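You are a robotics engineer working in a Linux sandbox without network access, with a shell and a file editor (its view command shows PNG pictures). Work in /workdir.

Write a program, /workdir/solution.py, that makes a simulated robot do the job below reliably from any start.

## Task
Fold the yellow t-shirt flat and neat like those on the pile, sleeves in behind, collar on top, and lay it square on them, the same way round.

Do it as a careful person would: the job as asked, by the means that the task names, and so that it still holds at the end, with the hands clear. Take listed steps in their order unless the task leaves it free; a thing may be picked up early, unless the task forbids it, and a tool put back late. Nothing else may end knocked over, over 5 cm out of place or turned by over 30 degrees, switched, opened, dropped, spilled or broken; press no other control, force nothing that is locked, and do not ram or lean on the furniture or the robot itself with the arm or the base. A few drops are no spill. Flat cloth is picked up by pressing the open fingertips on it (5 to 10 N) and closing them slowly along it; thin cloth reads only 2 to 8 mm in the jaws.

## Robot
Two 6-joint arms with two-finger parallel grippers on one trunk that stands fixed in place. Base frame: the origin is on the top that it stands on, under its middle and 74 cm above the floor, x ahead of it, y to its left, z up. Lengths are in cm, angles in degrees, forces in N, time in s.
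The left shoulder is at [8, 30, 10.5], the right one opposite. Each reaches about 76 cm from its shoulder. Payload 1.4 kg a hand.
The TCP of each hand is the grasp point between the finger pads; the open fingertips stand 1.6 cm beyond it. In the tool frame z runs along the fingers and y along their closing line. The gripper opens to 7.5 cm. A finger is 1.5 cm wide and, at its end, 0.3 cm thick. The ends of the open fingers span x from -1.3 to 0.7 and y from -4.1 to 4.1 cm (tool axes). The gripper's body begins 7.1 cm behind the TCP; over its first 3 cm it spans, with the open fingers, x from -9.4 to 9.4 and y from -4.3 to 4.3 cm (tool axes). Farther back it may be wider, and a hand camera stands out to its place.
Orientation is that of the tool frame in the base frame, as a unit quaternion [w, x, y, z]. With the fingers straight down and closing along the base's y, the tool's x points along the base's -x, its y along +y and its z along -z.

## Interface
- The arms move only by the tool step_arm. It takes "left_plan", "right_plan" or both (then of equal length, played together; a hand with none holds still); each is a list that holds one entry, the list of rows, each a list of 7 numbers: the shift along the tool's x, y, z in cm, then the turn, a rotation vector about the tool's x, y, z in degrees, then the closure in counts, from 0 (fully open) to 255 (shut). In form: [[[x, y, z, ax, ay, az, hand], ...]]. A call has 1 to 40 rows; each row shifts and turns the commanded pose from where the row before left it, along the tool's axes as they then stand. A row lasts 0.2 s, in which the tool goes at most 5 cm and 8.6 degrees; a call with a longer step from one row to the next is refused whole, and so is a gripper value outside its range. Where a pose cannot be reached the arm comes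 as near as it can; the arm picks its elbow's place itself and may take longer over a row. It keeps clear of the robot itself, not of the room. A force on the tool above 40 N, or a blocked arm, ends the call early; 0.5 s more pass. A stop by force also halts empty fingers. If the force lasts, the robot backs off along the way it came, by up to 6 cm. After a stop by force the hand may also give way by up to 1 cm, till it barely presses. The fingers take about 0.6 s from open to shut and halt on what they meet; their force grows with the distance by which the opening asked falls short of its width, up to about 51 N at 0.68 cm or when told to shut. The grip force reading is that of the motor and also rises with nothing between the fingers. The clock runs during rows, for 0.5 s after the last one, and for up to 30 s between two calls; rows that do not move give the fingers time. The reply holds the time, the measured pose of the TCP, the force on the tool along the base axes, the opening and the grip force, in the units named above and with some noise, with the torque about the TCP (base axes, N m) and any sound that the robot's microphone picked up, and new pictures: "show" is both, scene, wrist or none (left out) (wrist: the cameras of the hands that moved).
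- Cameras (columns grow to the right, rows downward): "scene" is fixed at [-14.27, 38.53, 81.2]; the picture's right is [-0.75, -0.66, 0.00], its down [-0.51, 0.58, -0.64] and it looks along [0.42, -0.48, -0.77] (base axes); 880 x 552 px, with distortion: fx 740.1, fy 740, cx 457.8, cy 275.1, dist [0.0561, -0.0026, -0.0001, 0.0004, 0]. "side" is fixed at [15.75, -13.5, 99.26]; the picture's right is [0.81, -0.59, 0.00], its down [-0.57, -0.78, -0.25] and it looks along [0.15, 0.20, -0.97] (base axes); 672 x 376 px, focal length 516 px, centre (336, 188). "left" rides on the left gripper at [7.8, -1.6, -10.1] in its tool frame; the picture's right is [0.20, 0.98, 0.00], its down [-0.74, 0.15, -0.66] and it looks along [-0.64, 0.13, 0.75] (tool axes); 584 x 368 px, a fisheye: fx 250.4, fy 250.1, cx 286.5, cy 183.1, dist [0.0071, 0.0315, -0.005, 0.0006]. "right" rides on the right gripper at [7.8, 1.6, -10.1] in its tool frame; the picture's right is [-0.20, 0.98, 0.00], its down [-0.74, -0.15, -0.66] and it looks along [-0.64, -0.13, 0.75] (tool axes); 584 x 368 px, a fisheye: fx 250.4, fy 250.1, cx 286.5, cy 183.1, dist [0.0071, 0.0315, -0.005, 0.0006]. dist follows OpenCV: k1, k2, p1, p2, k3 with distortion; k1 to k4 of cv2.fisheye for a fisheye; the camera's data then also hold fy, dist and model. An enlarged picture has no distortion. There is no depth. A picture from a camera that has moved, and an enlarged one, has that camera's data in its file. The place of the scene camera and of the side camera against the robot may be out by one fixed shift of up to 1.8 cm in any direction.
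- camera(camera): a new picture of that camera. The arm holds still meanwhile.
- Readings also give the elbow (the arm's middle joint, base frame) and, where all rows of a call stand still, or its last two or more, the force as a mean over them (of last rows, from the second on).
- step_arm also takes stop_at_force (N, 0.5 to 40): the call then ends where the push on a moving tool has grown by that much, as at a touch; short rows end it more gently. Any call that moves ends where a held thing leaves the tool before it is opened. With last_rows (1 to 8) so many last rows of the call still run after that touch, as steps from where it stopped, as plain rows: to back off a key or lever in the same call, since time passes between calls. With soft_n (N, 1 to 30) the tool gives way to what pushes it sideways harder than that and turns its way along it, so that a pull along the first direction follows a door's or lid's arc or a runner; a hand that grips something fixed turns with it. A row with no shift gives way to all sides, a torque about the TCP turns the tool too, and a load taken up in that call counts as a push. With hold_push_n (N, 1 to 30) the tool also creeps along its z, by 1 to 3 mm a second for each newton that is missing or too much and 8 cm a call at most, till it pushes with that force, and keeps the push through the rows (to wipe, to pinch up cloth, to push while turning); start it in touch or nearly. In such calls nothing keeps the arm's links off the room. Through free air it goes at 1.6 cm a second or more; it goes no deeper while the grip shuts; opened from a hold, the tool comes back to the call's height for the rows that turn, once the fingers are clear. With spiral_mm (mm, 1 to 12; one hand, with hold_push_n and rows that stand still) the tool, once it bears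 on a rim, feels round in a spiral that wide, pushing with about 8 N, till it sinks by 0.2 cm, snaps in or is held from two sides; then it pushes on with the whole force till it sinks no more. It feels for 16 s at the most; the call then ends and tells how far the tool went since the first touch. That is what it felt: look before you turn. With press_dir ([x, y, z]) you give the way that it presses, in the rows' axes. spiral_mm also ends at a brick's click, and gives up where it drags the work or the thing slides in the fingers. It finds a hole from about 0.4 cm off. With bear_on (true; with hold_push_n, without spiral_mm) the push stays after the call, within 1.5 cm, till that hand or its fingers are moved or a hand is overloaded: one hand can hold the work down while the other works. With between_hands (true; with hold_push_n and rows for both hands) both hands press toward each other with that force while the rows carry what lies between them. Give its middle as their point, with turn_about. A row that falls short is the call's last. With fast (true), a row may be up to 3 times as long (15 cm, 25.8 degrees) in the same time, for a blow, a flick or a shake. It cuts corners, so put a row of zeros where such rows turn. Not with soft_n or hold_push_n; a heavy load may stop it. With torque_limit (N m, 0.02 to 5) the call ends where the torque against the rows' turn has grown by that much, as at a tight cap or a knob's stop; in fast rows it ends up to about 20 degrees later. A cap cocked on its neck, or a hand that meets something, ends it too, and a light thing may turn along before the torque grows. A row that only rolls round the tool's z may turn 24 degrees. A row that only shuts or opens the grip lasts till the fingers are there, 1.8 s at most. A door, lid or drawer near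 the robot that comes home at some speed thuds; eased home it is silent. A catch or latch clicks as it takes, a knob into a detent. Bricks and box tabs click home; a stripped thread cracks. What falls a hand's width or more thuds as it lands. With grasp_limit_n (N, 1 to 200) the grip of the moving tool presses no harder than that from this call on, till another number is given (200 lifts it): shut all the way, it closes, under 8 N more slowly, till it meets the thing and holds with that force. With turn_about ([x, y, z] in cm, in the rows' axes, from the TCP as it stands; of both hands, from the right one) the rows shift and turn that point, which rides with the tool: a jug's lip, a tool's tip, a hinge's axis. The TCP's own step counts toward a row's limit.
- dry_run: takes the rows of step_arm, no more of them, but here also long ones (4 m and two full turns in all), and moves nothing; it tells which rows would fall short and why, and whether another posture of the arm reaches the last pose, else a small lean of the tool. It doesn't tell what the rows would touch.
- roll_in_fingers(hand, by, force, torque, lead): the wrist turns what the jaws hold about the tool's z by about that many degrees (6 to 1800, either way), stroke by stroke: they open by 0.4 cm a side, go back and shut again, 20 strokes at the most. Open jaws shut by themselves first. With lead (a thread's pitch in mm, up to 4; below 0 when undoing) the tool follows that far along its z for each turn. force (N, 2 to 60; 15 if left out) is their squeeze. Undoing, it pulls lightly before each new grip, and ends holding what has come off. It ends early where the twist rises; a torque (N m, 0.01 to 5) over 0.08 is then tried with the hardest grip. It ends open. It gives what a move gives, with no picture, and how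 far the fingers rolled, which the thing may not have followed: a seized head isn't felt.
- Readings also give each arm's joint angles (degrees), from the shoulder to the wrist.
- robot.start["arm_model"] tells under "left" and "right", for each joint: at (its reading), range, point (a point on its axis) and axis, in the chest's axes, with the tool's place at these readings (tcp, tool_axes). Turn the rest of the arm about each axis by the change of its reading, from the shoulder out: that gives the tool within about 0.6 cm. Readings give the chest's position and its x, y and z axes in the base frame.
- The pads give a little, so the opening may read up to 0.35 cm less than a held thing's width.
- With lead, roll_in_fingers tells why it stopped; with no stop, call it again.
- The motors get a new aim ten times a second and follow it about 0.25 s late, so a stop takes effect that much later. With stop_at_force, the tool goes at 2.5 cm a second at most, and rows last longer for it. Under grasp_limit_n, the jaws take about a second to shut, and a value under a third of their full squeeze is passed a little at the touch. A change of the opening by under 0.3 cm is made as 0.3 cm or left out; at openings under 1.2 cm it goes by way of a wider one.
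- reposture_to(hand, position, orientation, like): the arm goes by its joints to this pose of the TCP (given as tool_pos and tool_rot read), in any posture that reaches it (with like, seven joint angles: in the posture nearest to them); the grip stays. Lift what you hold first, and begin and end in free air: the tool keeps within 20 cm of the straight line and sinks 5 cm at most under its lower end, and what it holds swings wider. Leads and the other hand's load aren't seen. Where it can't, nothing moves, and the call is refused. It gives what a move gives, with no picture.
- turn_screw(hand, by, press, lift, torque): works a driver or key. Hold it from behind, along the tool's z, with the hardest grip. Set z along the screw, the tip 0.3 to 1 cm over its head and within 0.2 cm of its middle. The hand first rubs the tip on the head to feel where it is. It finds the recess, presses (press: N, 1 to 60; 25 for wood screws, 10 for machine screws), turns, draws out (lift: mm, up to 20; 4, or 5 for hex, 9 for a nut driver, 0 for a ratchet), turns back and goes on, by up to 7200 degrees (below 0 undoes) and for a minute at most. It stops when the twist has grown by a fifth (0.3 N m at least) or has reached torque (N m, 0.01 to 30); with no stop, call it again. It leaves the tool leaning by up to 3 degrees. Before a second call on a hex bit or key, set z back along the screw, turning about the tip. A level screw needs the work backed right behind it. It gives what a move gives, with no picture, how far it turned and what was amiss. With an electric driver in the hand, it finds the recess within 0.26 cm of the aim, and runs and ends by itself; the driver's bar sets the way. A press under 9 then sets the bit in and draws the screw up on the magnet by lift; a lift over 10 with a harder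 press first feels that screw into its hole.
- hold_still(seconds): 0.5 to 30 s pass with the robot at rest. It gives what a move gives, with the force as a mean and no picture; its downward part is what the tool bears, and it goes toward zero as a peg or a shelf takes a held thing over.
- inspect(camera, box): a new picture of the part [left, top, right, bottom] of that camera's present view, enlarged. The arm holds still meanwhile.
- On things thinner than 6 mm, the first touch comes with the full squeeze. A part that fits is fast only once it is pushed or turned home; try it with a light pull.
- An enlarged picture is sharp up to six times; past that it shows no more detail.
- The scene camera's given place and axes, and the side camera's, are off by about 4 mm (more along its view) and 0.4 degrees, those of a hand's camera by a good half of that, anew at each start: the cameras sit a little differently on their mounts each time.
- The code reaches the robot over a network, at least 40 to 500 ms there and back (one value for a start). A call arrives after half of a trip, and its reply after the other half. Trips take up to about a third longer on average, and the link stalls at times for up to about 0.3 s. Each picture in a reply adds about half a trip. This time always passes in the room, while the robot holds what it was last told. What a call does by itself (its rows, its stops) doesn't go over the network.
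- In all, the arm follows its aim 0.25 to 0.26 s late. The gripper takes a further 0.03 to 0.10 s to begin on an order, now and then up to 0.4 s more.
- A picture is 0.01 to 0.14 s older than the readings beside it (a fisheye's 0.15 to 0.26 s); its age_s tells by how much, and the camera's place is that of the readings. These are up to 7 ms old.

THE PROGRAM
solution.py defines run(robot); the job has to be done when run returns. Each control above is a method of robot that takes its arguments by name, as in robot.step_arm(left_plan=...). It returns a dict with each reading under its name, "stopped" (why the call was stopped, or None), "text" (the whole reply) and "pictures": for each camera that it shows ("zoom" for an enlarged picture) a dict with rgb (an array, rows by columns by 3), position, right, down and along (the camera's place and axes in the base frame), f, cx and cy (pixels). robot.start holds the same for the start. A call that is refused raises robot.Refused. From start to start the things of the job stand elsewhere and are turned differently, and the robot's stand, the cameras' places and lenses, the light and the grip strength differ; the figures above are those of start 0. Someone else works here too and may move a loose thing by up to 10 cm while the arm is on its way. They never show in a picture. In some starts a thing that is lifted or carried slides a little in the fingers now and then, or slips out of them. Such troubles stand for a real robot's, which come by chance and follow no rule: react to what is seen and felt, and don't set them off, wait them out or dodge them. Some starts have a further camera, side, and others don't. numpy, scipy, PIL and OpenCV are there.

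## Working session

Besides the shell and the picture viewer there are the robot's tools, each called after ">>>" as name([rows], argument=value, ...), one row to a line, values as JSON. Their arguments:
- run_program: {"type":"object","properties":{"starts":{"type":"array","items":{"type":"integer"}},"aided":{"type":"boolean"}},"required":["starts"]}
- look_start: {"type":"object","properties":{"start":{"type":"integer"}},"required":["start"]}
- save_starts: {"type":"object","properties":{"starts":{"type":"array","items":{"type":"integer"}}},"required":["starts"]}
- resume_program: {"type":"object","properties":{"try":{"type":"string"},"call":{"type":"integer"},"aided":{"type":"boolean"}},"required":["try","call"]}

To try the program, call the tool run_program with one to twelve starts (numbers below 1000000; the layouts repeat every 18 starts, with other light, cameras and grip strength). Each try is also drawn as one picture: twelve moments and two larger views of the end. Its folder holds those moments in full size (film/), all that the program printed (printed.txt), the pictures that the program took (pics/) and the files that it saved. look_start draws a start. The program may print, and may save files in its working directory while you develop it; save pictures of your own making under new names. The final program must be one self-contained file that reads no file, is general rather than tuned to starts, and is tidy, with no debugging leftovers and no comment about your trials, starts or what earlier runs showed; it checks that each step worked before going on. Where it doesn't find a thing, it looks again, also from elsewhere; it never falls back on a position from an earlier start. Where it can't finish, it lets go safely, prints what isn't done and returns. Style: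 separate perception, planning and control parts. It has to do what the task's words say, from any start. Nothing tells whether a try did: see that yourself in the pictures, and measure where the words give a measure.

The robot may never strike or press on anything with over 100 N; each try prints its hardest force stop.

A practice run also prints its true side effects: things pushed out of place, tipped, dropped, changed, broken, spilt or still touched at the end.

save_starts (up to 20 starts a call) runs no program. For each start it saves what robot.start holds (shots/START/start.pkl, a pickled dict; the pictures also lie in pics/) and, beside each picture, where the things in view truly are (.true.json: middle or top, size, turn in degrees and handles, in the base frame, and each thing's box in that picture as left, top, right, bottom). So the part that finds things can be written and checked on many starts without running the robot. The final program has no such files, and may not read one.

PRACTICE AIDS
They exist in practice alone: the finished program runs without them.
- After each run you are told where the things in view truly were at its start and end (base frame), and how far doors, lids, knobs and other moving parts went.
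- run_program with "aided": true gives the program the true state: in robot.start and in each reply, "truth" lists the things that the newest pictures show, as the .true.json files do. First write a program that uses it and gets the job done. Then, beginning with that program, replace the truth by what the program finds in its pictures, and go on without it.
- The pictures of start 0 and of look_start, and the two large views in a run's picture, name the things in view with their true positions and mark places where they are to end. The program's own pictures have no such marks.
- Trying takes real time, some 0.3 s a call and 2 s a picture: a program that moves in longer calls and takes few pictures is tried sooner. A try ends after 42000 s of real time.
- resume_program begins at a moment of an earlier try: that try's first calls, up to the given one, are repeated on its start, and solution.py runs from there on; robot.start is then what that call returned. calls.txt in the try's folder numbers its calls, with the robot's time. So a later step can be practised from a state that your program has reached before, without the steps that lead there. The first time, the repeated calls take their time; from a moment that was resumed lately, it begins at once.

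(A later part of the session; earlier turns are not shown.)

```bash
cd /workdir && cat exp/lib.py && cat src/dev.py
```

```text
def observer(job, target, frm=(30.0, -22.0), z=17.0):
    d = angle_of(np.array(target) - frm)
    a = job.postures.near({"right": Aim(at_height(frm, z), d, tuple(55 * heading(d)), 7.5)})
    job.travel(a)
def hang_test(job, packet, at, inward, deep, slant, hang, gap=7.5, hand="left", q=None, end_slant=20, pull=1.0):
    """at: rim point; inward: direction into the packet"""
    ch = job.arms.chains[hand]; b = ch.bearing(at); d = heading(inward)
    yaw = b + wrapped(inward + 90 - b, 180)
    A = lambda x, z, s=0, g=0.0: {hand: Aim(at_height(at + x * d, z), yaw, tuple(s * d), g)}
    c, s = np.cos(np.radians(slant)), np.sin(np.radians(slant))
    x0 = min(deep - gap / 2 * c, gap / 2 * c - 0.6)
    job.approach(A(x0, 2.5 + gap / 2 * s, slant, gap), 7)
    job.arms.move(Leg(job.pressed(A(x0, 0.6 + gap / 2 * s, slant, gap)), seconds=0.6), Leg(job.pressed(A(x0, 0.6 + gap / 2 * s, slant, gap))),
                  Leg(job.pressed(A(deep, 0.7, slant)), seconds=0.8), Leg(job.pressed(A(deep, 0.7, slant))), Leg(A(deep, 3, slant), seconds=0.4))
    job.eyes.view(hand)
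    job.arms.move(Leg(A(deep + 3, 9, slant / 2), 14), Leg(A(deep + 8, hang - 1), 14), Leg(A(deep + hang - 3, hang + 5), 14), Leg(A(deep + hang - 3, hang + 5), seconds=0.6))
    job.eyes.view("right")
    job.arms.move(*(Leg(A(deep + hang - 2 - (hang - 2 + pull) * np.sin(np.radians(t)), 1.2 + (hang - 2) * np.cos(np.radians(t)), end_slant * t / 90), 12) for t in (0, 25, 50, 70, 90)))
    job.eyes.view("right")
    job.rest([hand], [Leg(A(deep - pull - 3, 2.6, end_slant, 6), seconds=0.6), Leg(A(-pull - 3, 3.5, end_slant, 6), 10), Leg(A(-pull - 3, 9, 0, 6), 20)])
    job.rest()
    return look(job, packet.angle, "after", 1.6)
def ridge_test(job, strip, crease, times, hand="left", end_slant=20, pull=1.0, each=3.2):
    ch = job.arms.chains[hand]; at = strip.place([crease, 0]); b = ch.bearing(at); d = heading(strip.angle)
    yaw = b + wrapped(strip.angle + 90 - b, 180)
    A = lambda x, z, s=0, g=0.0: {hand: Aim(at_height(at + x * d, z), yaw, tuple(-s * d), g)}
    P = job.pressed
    job.approach(A(0, 1, 0, 7.5), 7)
    for i in range(times):
        job.arms.move(*([Leg(A(0, 1.6), seconds=0.4), Leg(A(0, 1.6, 0, 7.5))] if i else []), Leg(P(A(0, 0.2, 0, 7.5)), seconds=0.4), Leg(P(A(0, 0.2, 0, 7.5))), Leg(P(A(0, 0.2)), seconds=0.8), Leg(P(A(0, 0.2))))
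        job.eyes.view(hand)
    hang = crease - each * times
    job.arms.move(Leg(A(0, hang + 5), 14), Leg(A(0, hang + 5), seconds=0.6))
    job.eyes.view("right")
    x0 = -6
    job.arms.move(Leg(A(x0 - 2, hang + 3), 14), *(Leg(A(x0 + (hang - 2 + pull) * np.sin(np.radians(t)), 1.2 + (hang - 2) * np.cos(np.radians(t)), end_slant * t / 90), 12) for t in (0, 25, 50, 70, 90)))
    x = x0 + hang - 2 + pull
    job.eyes.view(hand)
    job.rest([hand], [Leg(A(x + 3, 2.6, end_slant, 6), seconds=0.6), Leg(A(x + 10, 3.5, end_slant, 6), 10), Leg(A(x + 10, 9, 0, 6), 20)])
    job.rest()
    return look(job, strip.angle, "after", 1.6)
def pinch_pile(job):
    pile = job.pile; ch = job.arms.chains["left"]
    A = lambda z, g: {"left": across_collar(ch, pile, 90, 14, z, 0, g)}
    job.approach(A(5, 7.5), 7)
    job.arms.move(Leg(job.pressed(A(3.8, 7.5)), seconds=0.6), Leg(job.pressed(A(3.8, 7.5))))
    job.eyes.view("left")
    job.arms.move(Leg(job.pressed(A(3.8, 0)), seconds=0.8), Leg(job.pressed(A(3.8, 0))))
    job.eyes.view("left")
def see_open(job, text):
    plan = job.eyes.plan(0.4); outline = find_shirt(plan, job.site.table); match = match_pattern(OPEN, outline)[0]
    keep(plan, outline, match, text=text, box=(2, 54, -30, 30)); return outline, match
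def lay_first(job, outline, match, x=17.5):
    aims = job.postures.share(line_grasps(open_fold_line(outline, match, job.site)))
    job.stretch(aims, 33.0, 41.0, True); at = job.abreast
    shake = [Leg(at(33, 33)), Leg(at(33, 42))]
    job.arms.move(*shake, *shake, Leg(at(x + 30, 40), 35), Leg(at(x + 20, 20), 30), Leg(at(x + 5, 5), 25), Leg(at(x, 1.5), 15))
    job.let_go(HANDS, (-0.8, 0))
def flip_side(job, outline, match, out=17.5, fold=9.3, loop=2.0):
    side = np.sign(match.local(np.array([60.0, 0]))[1])
    top = np.array([4.4 + (out - 13.5) * 0.57 + 2.0, side * out]); bottom = np.array([SHIRT_LENGTH - 1.6, side * 15.0])
    pts = [p + local_shift(outline, match, length(OPEN.points - p) < 8, 1.6) for p in (top, bottom)]
    aims = job.postures.share([Grasp(match.place(p), match.angle + 90, 4.2) for p in pts])
    d = -side * heading(match.angle + 90)
    run = {h: 2 * (abs(match.local(a.pos)[1]) - fold) - loop for h, a in aims.items()}
    log("NOTE", [a.vector() for a in aims.values()], run)
    job.pinch(aims)
    P = lambda s, z: job.postures.near({h: a.to(at_height(a.pos[:2] + s * run[h] * d, z), gap=0.0) for h, a in aims.items()})
    job.arms.move(Leg(P(0.25, 5), 14), Leg(P(0.6, 6), 14), Leg(P(1, 1.8), 12))
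    job.let_go(HANDS, 1.0 * d)
    return look(job, match.angle, "strip", 1.0)

import time, os
_log = None
def log(*a):
    global _log
    _log = _log or open("log.txt", "w")
    np.set_printoptions(precision=1, suppress=True, linewidth=200)
    print(*a, file=_log, flush=True)
TRUTH = {}
PILE = {}
CAP = 230
class Enough(Exception): pass
_p = [0]
def log_picture(camera, reply):
    _p[0] += 1
    log(f"      picture {_p[0]} {camera} t={reply.get('time')}")
def true_pile():
    a = PILE["yaw"] - 90
    return Slab(np.array(PILE["centre"][:2]) - FOLDED_LENGTH / 2 * heading(a), a)
def around(p, r=18):
    c = np.rint(p); return (c[0] - r, c[0] + r, c[1] - r, c[1] + r)
def keep_pile(plan, m):
    text = f"pile {m.score:.0f} {m.fit.mean():.2f}"
    if PILE: t = true_pile(); text += f" {t.local(m.place(FOLDED.middle)) - FOLDED.middle} {wrapped(m.angle - t.angle):.1f}"
    keep(plan, None, m, text=text, box=around(np.clip(m.place(FOLDED.middle), (-1, -66), (46, 66))))
def keep_plan(job, plan, ref, text):
    try:
        outline = find_shirt(plan, ref.outside(GRID) < 8); slab = fit_slab(outline, ref.angle)
        keep(plan, outline, slab=slab, text=f"{text} {ref.local(slab.middle()) - [ref.length / 2, 0]} {wrapped(slab.angle - ref.angle):.0f}", box=around(ref.middle()), k=3, also=ref)
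    except Exception as e: log("keep_plan", repr(e))
def keep_hand(job, hand, ref, z, text):
    keep_plan(job, PlanView([job.eyes.view(hand)], [], z), ref, text)
def local_truth():
    if PILE:
        t = true_pile(); log("   ON PILE", t.local(np.array(TRUTH["own_corners"] + [TRUTH["neck"]])).round(1).tolist(), {k: v for k, v in TRUTH.items() if k not in ("name", "own_corners", "neck", "box")})
def after_laying(job, plan, packet):
    hand, pile = plan.hand, job.pile; ch = job.arms.chains[hand]
    def see(text):
        keep_plan(job, job.look_down(pile.middle(), PILE_HEIGHT + 1.3, pile.angle + plan.quarter, 13), pile, text); local_truth()
    try:
        see("laid")
        A = lambda x, z, gap=6.0, q=0: job.postures.near({hand: across_collar(ch, pile, q, x, PILE_HEIGHT + z, 0, gap)})
        v = start_number() % 2; q = 0 if v else plan.quarter; gap = 7.5 if v else 0.0
        job.travel(A(11, 8, gap, q), after=[Leg(A(11, 0.8, gap, q), 12), Leg(A(1.5, 0.3, gap, q), 8), Leg(A(1.5, 7, gap, q), 15)])
        see("stroked")
        job.eyes.view("side")
    except Interrupted as e: log("TROUBLE after", e)
def log_truth(r):
    for t in r.get("truth", []):
        if "teal" in t["name"] and (t["centre"], t["yaw"]) != (PILE.get("centre"), PILE.get("yaw")):
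            PILE.update(t); log("      truth pile", t["centre"], t["yaw"])
    t = [t for t in r.get("truth", []) if t["name"].startswith("yellow")]
    if t and t[0].get("own_corners") != TRUTH.get("own_corners"):
        TRUTH.update(t[0])
        log("      truth", t[0].get("own_corners"), "neck", t[0].get("neck"), "open", t[0].get("lies_open"), "top", t[0].get("top_z"))
def sketch(plan, outline=None, match=None, grasps=(), text="", box=(2, 54, -36, 36), k=2, truth=None, slab=None, also=None):
    i0, i1 = [int((v - GRID_ORIGIN[0]) / CELL) for v in box[:2]]; j0, j1 = [int((v - GRID_ORIGIN[1]) / CELL) for v in box[2:]]
    im = cv2.resize(plan.rgb[i0:i1 + 1, j0:j1 + 1][::-1, ::-1, ::-1].copy(), None, fx=k, fy=k, interpolation=cv2.INTER_CUBIC)
    px = lambda p: (int(round((box[3] - p[1]) / CELL * k + k / 2)), int(round((box[1] - p[0]) / CELL * k + k / 2)))
    if outline is not None:
        for p, s in zip(outline.rim[::2], outline.sure[::2]): cv2.circle(im, px(p), 0, (255, 255, 255) if s else (0, 0, 255), -1)
    if match is not None:
        for p, f in zip(match.place(OPEN.points), match.fit): cv2.circle(im, px(p), 2 if f > .5 else 1, (0, 255, 0) if f > .5 else (255, 0, 255), -1)
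    if slab is not None:
        cv2.polylines(im, [np.array([px(p) for p in slab.place(np.array([[0, -.5], [1, -.5], [1, .5], [0, .5]]) * [slab.length, slab.width])])], True, (255, 0, 255), 1)
        text += f" {slab.length:.1f}x{slab.width:.1f} tp{slab.taper:.1f} sk{slab.skew:.1f} ov{slab.overhang:.1f} f{slab.fill:.2f} c{slab.collar:.1f}"
        log("   slab", slab.origin, round(float(slab.angle), 1), text)
    if also is not None:
        cv2.polylines(im, [np.array([px(p) for p in also.place(np.array([[0, -.5], [1, -.5], [1, .5], [0, .5]]) * [also.length, also.width])])], True, (0, 255, 0), 1)
    for g in grasps:
        d = heading(g.closing) * g.gap / 2
        cv2.line(im, px(g.point - d), px(g.point + d), (0, 0, 255), 2)
    truth = truth or TRUTH
    if truth.get("own_corners"):
        for n, p in zip("hhssn", truth["own_corners"] + [truth["neck"]]): cv2.putText(im, n, (px(p)[0] - 4, px(p)[1] + 4), 0, .5, (0, 0, 0), 1)
    cv2.putText(im, text, (4, im.shape[0] - 8), 0, .55, (0, 0, 0), 3); cv2.putText(im, text, (4, im.shape[0] - 8), 0, .55, (255, 255, 255), 1)
    return im
_n = [0]
def keep(plan, outline=None, match=None, grasps=(), text="", **k):
    _n[0] += 1
    cv2.imwrite(f"s{_n[0]:02d}.jpg", sketch(plan, outline, match, grasps, text, **k))
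    np.savez_compressed(f"s{_n[0]:02d}.npz", rgb=plan.rgb, seen=plan.seen, truth=np.array(TRUTH["own_corners"] + [TRUTH["neck"]] if TRUTH.get("own_corners") else []))
    log(f"== s{_n[0]:02d}", text, [(g.point, round(float(g.closing)), g.gap) for g in grasps])
def start_number():
    try: return int(os.getcwd().split("start")[-1].split("_")[0])
    except ValueError: return 0
```

```bash
cd /workdir && cat src/a_model.py src/b_percept.py
```

```text
"""Spread out the yellow t-shirt, fold it like those on the pile and lay it on them.

Lengths are in cm and angles in degrees, in the robot's base frame. The file has four parts:
models (robot, cameras, shirt), perception, planning and control.
"""
import itertools
from dataclasses import dataclass, replace

import cv2
import numpy as np
from scipy import ndimage, optimize
from scipy.spatial import cKDTree
from scipy.spatial.transform import Rotation

# ======================================================================================
# Models
# ======================================================================================

HANDS = ("left", "right")
SIDE = {"left": 1, "right": -1}
UP = np.array([0.0, 0.0, 1.0])
FINGERS_DOWN = np.diag([-1.0, 1.0, -1.0])
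TIP_IN_TOOL = np.array([-0.3, 0.0, 1.6])
FULL_GAP = 7.5

# Upright parts of the stand (x, y, height, radius), and the plates under the arms.
POSTS = np.array([[0, 0, 3, 5.8], [0, 0, 70, 2.5], [6, 30, 10, 6.0], [6, -30, 10, 6.0]])
POLE_LEAN = 0.16
PLATE_X, PLATE_Y = (2.4, 9.6), (20.0, 40.0)

# Balls (x, y, z, radius) that enclose the left hand's fingers, body and camera, in the tool frame.
FINGER_BALLS = 4
HAND_BALLS = np.array([[-0.3, 2.5, -0.5, 1.8], [-0.3, -2.5, -0.5, 1.8], [-2.5, 3, -5.2, 2.8], [-2.5, -3, -5.2, 2.8],
                       [-4.4, 2.8, -8.4, 3.6], [-4.4, -2.8, -8.4, 3.6], [-4.4, 0, -13, 3.4],
                       [2.5, -0.9, -11.6, 1.6], [8.8, -1.7, -11.4, 2.2]])


def length(v):
    return np.linalg.norm(v, axis=-1)


def unit(v):
    return np.asarray(v, float) / np.maximum(length(v), 1e-9)[..., None]


def angle_of(v):
    return np.degrees(np.arctan2(v[..., 1], v[..., 0]))


def heading(angle):
    return np.stack([np.cos(np.radians(angle)), np.sin(np.radians(angle))], -1)


def wrapped(angle, period=360.0):
    return (angle + period / 2) % period - period / 2


def turned(points, angle):
    """Plane points turned about the origin."""
    points = np.asarray(points, float)
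    return points[..., :1] * heading(angle) + points[..., 1:2] * heading(angle + 90)


def at_height(points, z):
    points = np.asarray(points, float)[..., :2]
    return np.concatenate([points, np.full_like(points[..., :1], z)], -1)


def matrix_of(quaternion):
    return Rotation.from_quat(np.roll(quaternion, -1)).as_matrix()


def resampled(line, step):
    """Points at even steps along a polyline."""
    line = np.asarray(line, float)
    run = np.r_[0, np.cumsum(length(np.diff(line, axis=0)))]
    count = max(int(round(run[-1] / step)), 2)
    stops = (np.arange(count) + 0.5) * run[-1] / count
    return np.stack([np.interp(stops, run, column) for column in line.T], -1)


class Chain:
    """Closed-form kinematics and rough shape of one arm. Poses are given at the fingertips."""

    def __init__(self, hand, model, chest):
        live = [i for i, axis in enumerate(model["axis"]) if np.any(axis)]
        point, axis = np.array(model["point"])[live] + chest, unit(np.array(model["axis"])[live])
        tool = Rotation.from_matrix(np.array(model["tool_axes"]).T).as_matrix()
        tip = np.array(model["tcp"]) + chest + tool @ TIP_IN_TOOL
        wrist = point[5] + axis[5] * ((point[4] - point[5]) @ axis[5])
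        self.range = np.array(model["range"])[live]
        self.foot = point[0, :2]
        self.shoulder = length((point[1] - point[0])[:2]), point[1, 2]
        self.links = length(np.diff([*point[1:4], wrist], axis=0))
        self.wrist_in_tool = tool.T @ (wrist - tip)
        self.hand_balls = HAND_BALLS[:, :3] * [1, SIDE[hand], 1] - TIP_IN_TOOL
        self.radii = np.r_[HAND_BALLS[:, 3], 3.8, 4.0, 4.4, 3.8, 3.8, 4.4, 5.5, 3.8, 3.8, 3.8, 4.2]
        self.sign = np.sign([axis[0, 2], 1, 1, 1, np.cross(axis[4], tool[:, 2]) @ axis[3], -axis[5] @ tool[:, 2]])
        self.zero = np.array(model["at"])[live] - self._solve(tip, tool)[0]

    def _solve(self, tip, rot):
        """Joint angles and the places of the joints from wrist to shoulder; NaN where out of reach."""
        wrist = tip + rot @ self.wrist_in_tool
        flat = wrist[..., :2] - self.foot
        out = at_height(unit(flat), 0.0)
        along = rot[..., 2]
        pitch = np.arctan2((along * out).sum(-1), along[..., 2]) % (2 * np.pi)
        swing = np.arcsin(np.clip(along[..., 1] * out[..., 0] - along[..., 0] * out[..., 1], -1, 1))

        def ray(tilt):
            return out * np.sin(tilt)[..., None] + UP * np.cos(tilt)[..., None]

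        hinge = ray(pitch + np.pi / 2)
        roll = np.arctan2((rot[..., 1] * hinge).sum(-1), (rot[..., 0] * hinge).sum(-1))
        a, b, c = self.links
        r = length(flat) - self.shoulder[0] - c * np.sin(pitch)
        z = wrist[..., 2] - self.shoulder[1] - c * np.cos(pitch)
        with np.errstate(invalid="ignore"):
            elbow = np.arccos((r * r + z * z - a * a - b * b) / (2 * a * b))
        upper = np.arctan2(r, z) - np.arctan2(b * np.sin(elbow), a + b * np.cos(elbow))
        angles = np.stack([np.arctan2(flat[..., 1], flat[..., 0]), upper, elbow, pitch - upper - elbow, swing, roll], -1)
        shoulder = at_height(self.foot, self.shoulder[1]) + self.shoulder[0] * out
        places = wrist, wrist - 5.5 * hinge, wrist - c * ray(pitch), shoulder + a * ray(upper), shoulder
        return np.degrees(angles) * self.sign, places, ray(upper + elbow - np.pi / 2)

    def slack(self, tip, rot):
        """Degrees left to the nearest joint limit; negative where a pose is out of reach."""
        angles = self._solve(tip, rot)[0]
        room = np.minimum(angles + self.zero - self.range[:, 0], self.range[:, 1] - angles - self.zero).min(-1)
        return np.nan_to_num(np.minimum(room, (angles[..., 2] - 14) / 3), nan=-99.0)

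    def balls(self, tip, rot):
        """Centres of the balls that enclose hand and arm."""
        _, (wrist, motor, end, elbow, shoulder), crest = self._solve(tip, rot)
        links = (end, elbow + 5 * crest), (elbow, shoulder)
        arm = [wrist, motor] + [a + share * (b - a) for a, b in links for share in (0, 0.25, 0.5, 0.75)] + [shoulder]
        hand = tip[..., None, :] + self.hand_balls @ np.swapaxes(rot, -1, -2)
        return np.concatenate([hand, np.stack(arm, -2)], -2)

    def clearance(self, balls):
        """Least gap of hand and forearm to the stand, and of the hand to its own upper arm."""
        hand, free = len(HAND_BALLS), len(self.radii) - 4
        offset = balls[..., :free, None, :] - POSTS[:, :3]
        offset[..., 2] = np.maximum(offset[..., 2], 0)
        stand = length(offset) - POSTS[:, 3] - self.radii[:free, None]
        own = length(balls[..., :hand, None, :] - balls[..., None, free:, :]) - self.radii[:hand, None] - self.radii[free:]
        return np.minimum(stand.min((-2, -1)), own.min((-2, -1)))

    def bearing(self, point):
        return angle_of(np.asarray(point, float)[..., :2] - self.foot)


class View:
    """One picture with its camera."""

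    def __init__(self, picture, shift=0.0):
        self.rgb = picture["rgb"]
        self.pos = np.array(picture["position"], float) + shift
        self.axes = np.array([picture["right"], picture["down"], picture["along"]], float)
        self.focal = np.array([picture["f"], picture.get("fy", picture["f"])], float)
        self.centre = np.array([picture["cx"], picture["cy"]], float)
        self.dist = np.array(picture.get("dist", np.zeros(5)), float)
        self.fisheye = picture.get("model") == "fisheye"

    def project(self, points):
        """Pixels of points in space; far outside the picture for points out of view."""
        d = (np.asarray(points, float) - self.pos) @ self.axes.T
        k = self.dist
        if self.fisheye:
            r = np.maximum(length(d[..., :2]), 1e-9)
            a = np.arctan2(r, d[..., 2])
            a2 = a * a
            xy = d[..., :2] * (a * (1 + a2 * (k[0] + a2 * (k[1] + a2 * (k[2] + a2 * k[3])))) / r)[..., None]
            ahead = a < 1.0
        else:
            x, y = np.moveaxis(d[..., :2] / np.maximum(d[..., 2:], 1), -1, 0)
            r2 = np.minimum(x * x + y * y, 4)
            s = 1 + r2 * (k[0] + r2 * (k[1] + r2 * k[4]))
            xy = np.stack([x * s + 2 * k[2] * x * y + k[3] * (r2 + 2 * x * x),
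                           y * s + k[2] * (r2 + 2 * y * y) + 2 * k[3] * x * y], -1)
            ahead = d[..., 2] > 1
        return np.where(ahead[..., None], xy * self.focal + self.centre, -1e4)

    def on_plane(self, pixels, z):
        """Where the rays through these pixels meet the level plane at height z."""
        pixels = np.asarray(pixels, float)
        camera = np.array([[self.focal[0], 0, self.centre[0]], [0, self.focal[1], self.centre[1]], [0, 0, 1]])
        undistort = cv2.fisheye.undistortPoints if self.fisheye else cv2.undistortPoints
        rays = at_height(undistort(pixels.reshape(-1, 1, 2), camera, self.dist).reshape(pixels.shape), 1.0) @ self.axes
        return (self.pos + rays * (z - self.pos[2]) / np.minimum(rays[..., 2:], -1e-3))[..., :2]


class Pattern:
    """The rim of a shirt: x runs from the collar down its length, y across from the middle."""

    def __init__(self, half, dip):
        """Takes the edges of one half, from the lower end up to the neck, and the depth of the neckline."""
        mirrored = [np.array(edge[::-1]) * [1, -1] for edge in half[::-1]]
        end = [mirrored[-1][-1], half[0][0]]
        neck = [NECK, (0.8 * dip, 2.8), (dip, 0.0), (0.8 * dip, -2.8), mirrored[0][0]]
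        edges = [resampled(edge, 1.0) for edge in [end, *half, neck, *mirrored]]
        self.middle = np.array([half[0][0][0] / 2, 0.0])
        self.points = np.concatenate(edges)
        self.normals = np.concatenate([turned(unit(np.gradient(edge, axis=0)), -90) for edge in edges])
        self.edge = np.concatenate([np.full(len(edge), i) for i, edge in enumerate(edges)])
        self.corners = np.flatnonzero(self.edge != np.roll(self.edge, 1))
        self.tree = cKDTree(self.points)

    def outside(self, points):
        """How far points lie outside the rim; negative inside it."""
        nearest = self.tree.query(points)[1]
        return ((points - self.points[nearest]) * self.normals[nearest]).sum(-1)


SHIRT_LENGTH, FOLDED_LENGTH, FOLDED_WIDTH = 43.2, 22.9, 18.9
PILE_HEIGHT, PILE_RIM_HEIGHT = 4.2, 2.5
NECK, SLEEVE_TIP, CUFF_END, ARMPIT, HEM = (0.0, 5.1), (11.0, 25.1), (19.1, 19.7), (17.6, 16.2), (SHIRT_LENGTH, 16.2)
PRINT = np.array([17.0, 0.0])
OPEN = Pattern([[HEM, ARMPIT], [ARMPIT, CUFF_END], [CUFF_END, SLEEVE_TIP], [SLEEVE_TIP, (4.4, 13.5), (1.7, 6.9), NECK]], 1.2)
FOLDED = Pattern([[(FOLDED_LENGTH, FOLDED_WIDTH / 2), (1.8, FOLDED_WIDTH / 2)], [(1.8, FOLDED_WIDTH / 2), NECK]], 0.0)

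# ======================================================================================
# Perception
# ======================================================================================

CELL = 0.25
GRID_ORIGIN = np.array([-20.0, -85.0])
GRID = GRID_ORIGIN + CELL * np.moveaxis(np.indices((340, 680)), 0, -1)
TABLE_TINT = 0.78, 1.21


def sampled(image, pixels):
    pixels = np.asarray(pixels, np.float32)
    rows = pixels.reshape(-1, pixels.shape[-2], 2)
    return cv2.remap(image, rows[..., 0], rows[..., 1], cv2.INTER_LINEAR).reshape(pixels.shape[:-1] + image.shape[2:])


def on_grid(layer, points):
    """Values of a plan-view layer at points of the table plane."""
    cells = np.clip(np.rint((np.asarray(points)[..., :2] - GRID_ORIGIN) / CELL).astype(int), 0, np.array(layer.shape[:2]) - 1)
    return layer[cells[..., 0], cells[..., 1]]


def grown(mask, by):
    """The mask widened by so many cm, or narrowed if that is negative."""
    disc = cv2.getStructuringElement(cv2.MORPH_ELLIPSE, (2 * int(round(abs(by) / CELL)) + 1,) * 2)
    return (cv2.dilate if by > 0 else cv2.erode)(mask.astype(np.uint8), disc) > 0


def largest_patch(mask):
    labels, count = ndimage.label(mask)
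    return labels == 1 + np.argmax(np.bincount(labels.ravel())[1:]) if count else mask


def area_of(mask):
    return np.count_nonzero(mask) * CELL ** 2


def balanced(rgb):
    """The picture without its colour cast, judged by the blue table."""
    r, g, b = (rgb[::4, ::4].reshape(-1, 3).astype(np.float32) + 4).T
    table = (r > 0.64 * g) & (r < 0.95 * g) & (b > g) & (b < 1.5 * g) & (b > 1.2 * r) & (g > 45) & (b < 250)
    if table.sum() < 200:
        return rgb
    gain = [TABLE_TINT[0] / np.median(r[table] / g[table]), 1, TABLE_TINT[1] / np.median(b[table] / g[table])]
    return np.clip(rgb * np.float32(gain / np.max(gain)), 0, 255).astype(np.uint8)


class Colours:
    """Colour classes of a picture, from ratios that do not depend on its brightness."""

    def __init__(self, rgb):
        r, g, b = np.moveaxis(cv2.GaussianBlur(rgb.astype(np.float32), (0, 0), 0.7) + 4, -1, 0)
        self.value = np.maximum(np.maximum(r, g), b)
        self.yellow = (b < 0.58 * g) & (g > 0.62 * r) & (g < 1.06 * r) & (r > 35)
        self.warm = (b < 0.85 * g) & (g > 0.55 * r) & (g < 1.1 * r) & (r > 30)
        self.orange = (g < 0.58 * r) & (b < 0.5 * r) & (r > 60)
        self.teal = (r < 0.65 * g) & (b < 1.14 * g) & (b > 0.72 * g) & (g > 30)
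        self.blue = (b > 1.08 * g) & (g > 1.08 * r) & (b > 1.27 * r) & (b > 35)
        self.pale = (b > 0.78 * g) & (r > 0.85 * b) & (g > 0.8 * r)


def camera_shift(view):
    """How far a fixed camera truly stands from its given place, judged by the dark plates under the arms."""
    points, normals = [], []
    for side in (1, -1):
        for x in np.arange(PLATE_X[0] + 0.6, PLATE_X[1] - 0.5, 0.4):
            points += [(x, side * PLATE_Y[0]), (x, side * PLATE_Y[1])]
            normals += [(0, -side), (0, side)]
        for y in np.r_[PLATE_Y[0] + np.arange(0.6, 7, 0.6), PLATE_Y[1] - np.arange(0.6, 7, 0.6)]:
            points += [(PLATE_X[0], side * y), (PLATE_X[1], side * y)]
            normals += [(-1, 0), (1, 0)]
    points, normals = at_height(points, 0.2), at_height(normals, 0.0)
    rgb = view.rgb.astype(np.float32)
    blue = cv2.GaussianBlur(np.maximum(rgb[..., 2] - rgb[..., 0], 0), (0, 0), 0.7)
    dark = cv2.GaussianBlur((rgb.max(-1) < 110).astype(np.float32), (0, 0), 0.7)
    best = np.zeros(3)
    for span, step, gap in ((3.0, 0.5, 0.5), (0.6, 0.15, 0.25)):
        axis = np.arange(-span, span + 1e-6, step)
        shifts = best + np.stack(np.meshgrid(axis, axis, axis), -1).reshape(-1, 3)
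        inner = view.project(points - gap * normals - shifts[:, None])
        outer = view.project(points + gap * normals - shifts[:, None])
        score = (np.maximum(sampled(blue, outer) - sampled(blue, inner), 0) * sampled(dark, inner)).sum(1)
        best = shifts[np.argmax(score / max(score.max(), 1) - 0.004 * (shifts ** 2).sum(1))]
    return best


def unblocked(view, balls):
    """Picture mask that is 1 where none of the balls (x, y, z, radius) or the stand is in the way."""
    mask = np.ones(view.rgb.shape[:2], np.float32)
    stand = [(x - POLE_LEAN * z, y, z, 0.8 * radius) for x, y, top, radius in POSTS for z in np.arange(0, top + 1, 2.0)]
    for *centre, radius in [*balls, *stand]:
        depth = (centre - view.pos) @ view.axes[2]
        if depth > 1:
            pixel = view.project(centre)
            cv2.circle(mask, (int(pixel[0]), int(pixel[1])), int((radius + 0.7) * view.focal[0] / depth), 0, -1)
    return mask


class PlanView:
    """The table from straight above, put together from several pictures; earlier ones take precedence."""

    def __init__(self, views, balls, z=0.4):
        self.rgb = np.zeros(GRID.shape[:2] + (3,), np.uint8)
        self.seen = np.zeros(GRID.shape[:2], bool)
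        self.z = z
        for view in views:
            self.add(view, balls)

    def add(self, view, balls):
        pixels = view.project(at_height(GRID, self.z))
        new = (sampled(unblocked(view, balls), pixels) > 0.99) & ~self.seen
        self.rgb[new] = sampled(balanced(view.rgb), pixels)[new]
        self.seen |= new


def find_table(plan):
    """Front edge (x), right edge and left edge (y) of the blue top, as far as it is seen."""
    top = grown(grown(Colours(plan.rgb).blue & plan.seen, -1.5), 1.5)
    top &= largest_patch(grown(top, 12))
    edges = []
    for axis, way in ((0, 1), (1, -1), (1, 1)):
        ends = np.where(top, way * GRID[..., axis], -np.inf).max(axis)
        edges.append(way * np.sort(ends)[-int(8 / CELL)])
    return edges


@dataclass
class Outline:
    """The shirt from above: its region, its rim (anticlockwise, in steps of RIM_STEP) and its print."""
    mask: np.ndarray
    rim: np.ndarray
    normals: np.ndarray
    sure: np.ndarray
    printed: np.ndarray

    def corners(self, reach=3.0):
        """Indices of the rim's outward corners, with the angle and the inward direction along the whole rim."""
        count = int(reach / RIM_STEP)
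        back, ahead = np.roll(self.rim, count, 0) - self.rim, np.roll(self.rim, -count, 0) - self.rim
        angle = (angle_of(back) - angle_of(ahead)) % 360
        sharpest = angle == ndimage.minimum_filter1d(angle, 2 * count - 1, mode="wrap")
        return np.flatnonzero(sharpest & (angle < 155) & self.sure), angle, heading(angle_of(ahead) + angle / 2)


RIM_STEP = 0.5


def outline_of(mask, seen, ink):
    contour = max(cv2.findContours(mask.astype(np.uint8), cv2.RETR_EXTERNAL, cv2.CHAIN_APPROX_NONE)[0], key=len)
    rim = ndimage.gaussian_filter1d(GRID_ORIGIN + CELL * contour[:, 0, ::-1], 1.2, axis=0, mode="wrap")
    rim = resampled(np.r_[rim, rim[:1]], RIM_STEP)
    normals = turned(unit(np.roll(rim, -2, 0) - np.roll(rim, 2, 0)), -90)
    return Outline(mask, rim, normals, on_grid(grown(seen, -0.75), rim), ink & grown(mask, -1.0))


def find_shirt(plan, table):
    """The outline of the yellow shirt on the table (a mask), or None."""
    colours = Colours(plan.rgb)
    core = grown(grown(colours.yellow & plan.seen & table, -0.25), 0.25)
    core &= largest_patch(grown(core, 1.5))
    if area_of(core) < 60:
        return None
    core = ndimage.binary_propagation(core, mask=colours.yellow & plan.seen & grown(table, 4))
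    filled = ndimage.binary_fill_holes(core | (grown(core, 0.25) & colours.warm & table))
    bright = colours.value > 0.75 * np.median(colours.value[core])
    ink = (colours.pale & bright | colours.orange) & plan.seen & grown(grown(filled, 4), -4)
    ink = grown(grown(ink, -0.25), 0.25) & grown(table, -0.5)
    mask = largest_patch(ndimage.binary_fill_holes(grown(grown(filled | ink, 0.25), -0.25)))
    return outline_of(mask, plan.seen, ink | colours.blue)


@dataclass
class Frame:
    """A shirt's own axes on the table: from the middle of its collar end, x runs down its length."""
    origin: np.ndarray
    angle: float

    def place(self, points):
        return self.origin + turned(points, self.angle)

    def local(self, points):
        return turned(np.asarray(points)[..., :2] - self.origin, -self.angle)


@dataclass
class Match(Frame):
    """A placing of the flat pattern on an outline; fit tells for each pattern point how well it lies on the rim."""
    fit: np.ndarray
    score: float


def likely_placings(pattern, rim, normals, count=70):
    """Origins and angles of the pattern that many pairs of like-turned rim and pattern points vote for."""
    turn = angle_of(normals)[:, None] - angle_of(pattern.normals)
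    corner = rim.min(0) - 35
    size = (rim.max(0) + 36 - corner).astype(int)
    found = []
    for angle in range(0, 360, 4):
        i, j = np.nonzero(np.abs(wrapped(turn - angle)) < 12)
        cells = np.rint(rim[i] - turned(pattern.points[j] - pattern.middle, angle) - corner).astype(int)
        weight = 1 / np.sqrt(np.bincount(pattern.edge))[pattern.edge[j]]
        votes = np.bincount(cells[:, 0] * size[1] + cells[:, 1], weight, size.prod()).reshape(size)
        votes = cv2.GaussianBlur(votes.astype(np.float32), (0, 0), 0.8)
        peaks = np.argwhere((votes == cv2.dilate(votes, np.ones((5, 5)))) & (votes > 0.75 * votes.max()))
        found += [(votes[tuple(p)], *(corner + p - turned(pattern.middle, angle)), angle) for p in peaks]
    found = np.array(sorted(found, reverse=True)[:count])
    return found[:, 1:3], found[:, 3]


def match_pattern(pattern, outline, print_bonus=3.0):
    """The distinct ways in which part of the pattern fits the outline, best first."""
    rim, normals = outline.rim[outline.sure], outline.normals[outline.sure]
    tree = cKDTree(np.c_[rim, 3 * normals])
    origins, angles = likely_placings(pattern, rim, normals)
    for slack in (1.5, 1.2, 0.9, 0.7, 0.7, 0.7):
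        arms, facing = turned(pattern.points, angles[:, None]), turned(pattern.normals, angles[:, None])
        gap, nearest = tree.query(np.concatenate([origins[:, None] + arms, 3 * facing], -1), distance_upper_bound=3)
        fit = np.exp(-0.5 * (gap / slack) ** 2)
        miss = ((rim[nearest % len(rim)] - origins[:, None] - arms) * facing).sum(-1)
        slope = np.concatenate([facing, (turned(arms, 90) * facing).sum(-1, keepdims=True)], -1)
        step = np.linalg.solve(np.einsum("kn,kni,knj->kij", fit, slope, slope) + np.diag([1, 1, 100]),
                               np.einsum("kn,kni->ki", fit * miss, slope)[..., None])[..., 0]
        origins, angles = origins + step[:, :2], angles + np.degrees(step[:, 2])
    cloth, ink = GRID[::6, ::6][outline.mask[::6, ::6]], GRID[outline.printed]
    matches = []
    for origin, angle, row in zip(origins, angles, np.minimum(1.25 * fit, 1)):
        match = Match(origin, angle, row, 0.0)
        edges = (np.sqrt(np.bincount(pattern.edge, row) + 1) - 1).sum()
        corners = (row[pattern.corners - 2] * row[pattern.corners + 1]).sum()
        match.score = 2 * edges + 2 * corners + 8 * (pattern.outside(match.local(cloth)) < 0.5).mean()
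        if len(ink) > 50 and length(match.local(ink.mean(0)) - PRINT) < 5:
            match.score += print_bonus
        matches.append(match)
    distinct = []
    for match in sorted(matches, key=lambda m: -m.score):
        if all(abs(wrapped(match.angle - m.angle)) > 15 or length(match.origin - m.origin) > 6 for m in distinct):
            distinct.append(match)
    return distinct


def local_shift(outline, frame, part, reach):
    """How far a part of the pattern (a mask of its points) has to be shifted, in the frame's axes, to lie on the rim."""
    axis = np.arange(-reach, reach + 0.01, 0.2)
    shifts = np.stack(np.meshgrid(axis, axis), -1).reshape(-1, 2)
    tree = cKDTree(np.c_[frame.local(outline.rim), turned(outline.normals, -frame.angle)])
    gaps = tree.query(np.c_[OPEN.points, OPEN.normals][part] + np.c_[shifts, 0 * shifts][:, None])[0]
    return shifts[np.argmin(np.minimum(gaps, 1.2).mean(1) + 0.01 * length(shifts))]


@dataclass
class Slab(Frame):
    """A folded shirt as a rectangle, with what spoils that shape."""
    length: float = FOLDED_LENGTH
    width: float = FOLDED_WIDTH
    taper: float = 0.0
    skew: float = 0.0
    overhang: float = 0.0
    fill: float = 1.0
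    collar: float = 0.0

    def middle(self):
        return self.place([self.length / 2, 0])

    def outside(self, points):
        """How far points lie outside the rectangle; negative inside it."""
        size = np.array([self.length, self.width])
        return (abs(self.local(points) - [self.length / 2, 0]) - size / 2).max(-1)


def median_line(x, y):
    """Slope and offset of a line through points, unmoved by a few strays."""
    i, j = np.nonzero(x[:, None] - x > 3)
    slope = np.median((y[i] - y[j]) / (x[i] - x[j])) if len(i) else 0.0
    return slope, np.median(y - slope * x)


def fit_slab(outline, angle):
    """The rectangle of a folded shirt whose length runs from the collar roughly in this direction."""
    frame = Frame(GRID[outline.mask].mean(0), angle)
    for _ in range(3):
        (x, y), facing = frame.local(outline.rim).T, turned(outline.normals, -frame.angle)
        sides = [(side * facing[:, 1] > 0.8) & (side * y > 0) for side in (1, -1)]
        (left_slope, left), (right_slope, right) = (median_line(x[side], y[side]) for side in sides)
        frame = Frame(frame.place([0, (left + right) / 2]), frame.angle + np.degrees((left_slope + right_slope) / 2))
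    end = (facing[:, 0] > 0.8) & (x > 0)
    skew, far = median_line(y[end], x[end])
    near = np.sort(x)[2]
    slab = Slab(frame.place([near, 0]), frame.angle, far - near, left - right)
    slab.taper, slab.skew = (left_slope - right_slope) * slab.length, skew * slab.width
    slab.overhang = slab.outside(outline.rim).max()
    slab.fill = outline.mask[slab.outside(GRID) < 0].mean()
    slab.collar = local_shift(outline, slab, length(OPEN.points) < 7.5, 4.6)[1]
    return slab


def find_pile(plan):
    """The teal shirt on the pile: the match of the folded pattern that agrees best with its rim and print, or None."""
    colours = Colours(plan.rgb)
    teal = grown(grown(colours.teal & plan.seen, -0.25), 0.25)
    teal &= largest_patch(grown(grown(teal, -0.5), 3))
    if area_of(teal) < 40:
        return None
    hull = cv2.fillConvexPoly(np.zeros(teal.shape, np.uint8), cv2.convexHull(cv2.findNonZero(teal.astype(np.uint8))), 1) > 0
    ink = colours.pale & (colours.value > 1.1 * np.median(colours.value[teal])) | colours.orange
    outline = outline_of(hull, plan.seen & ~colours.yellow & grown(teal, 3), ink)
    return match_pattern(FOLDED, outline, 12.0)[0] if outline.sure.sum() > 20 else None
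```

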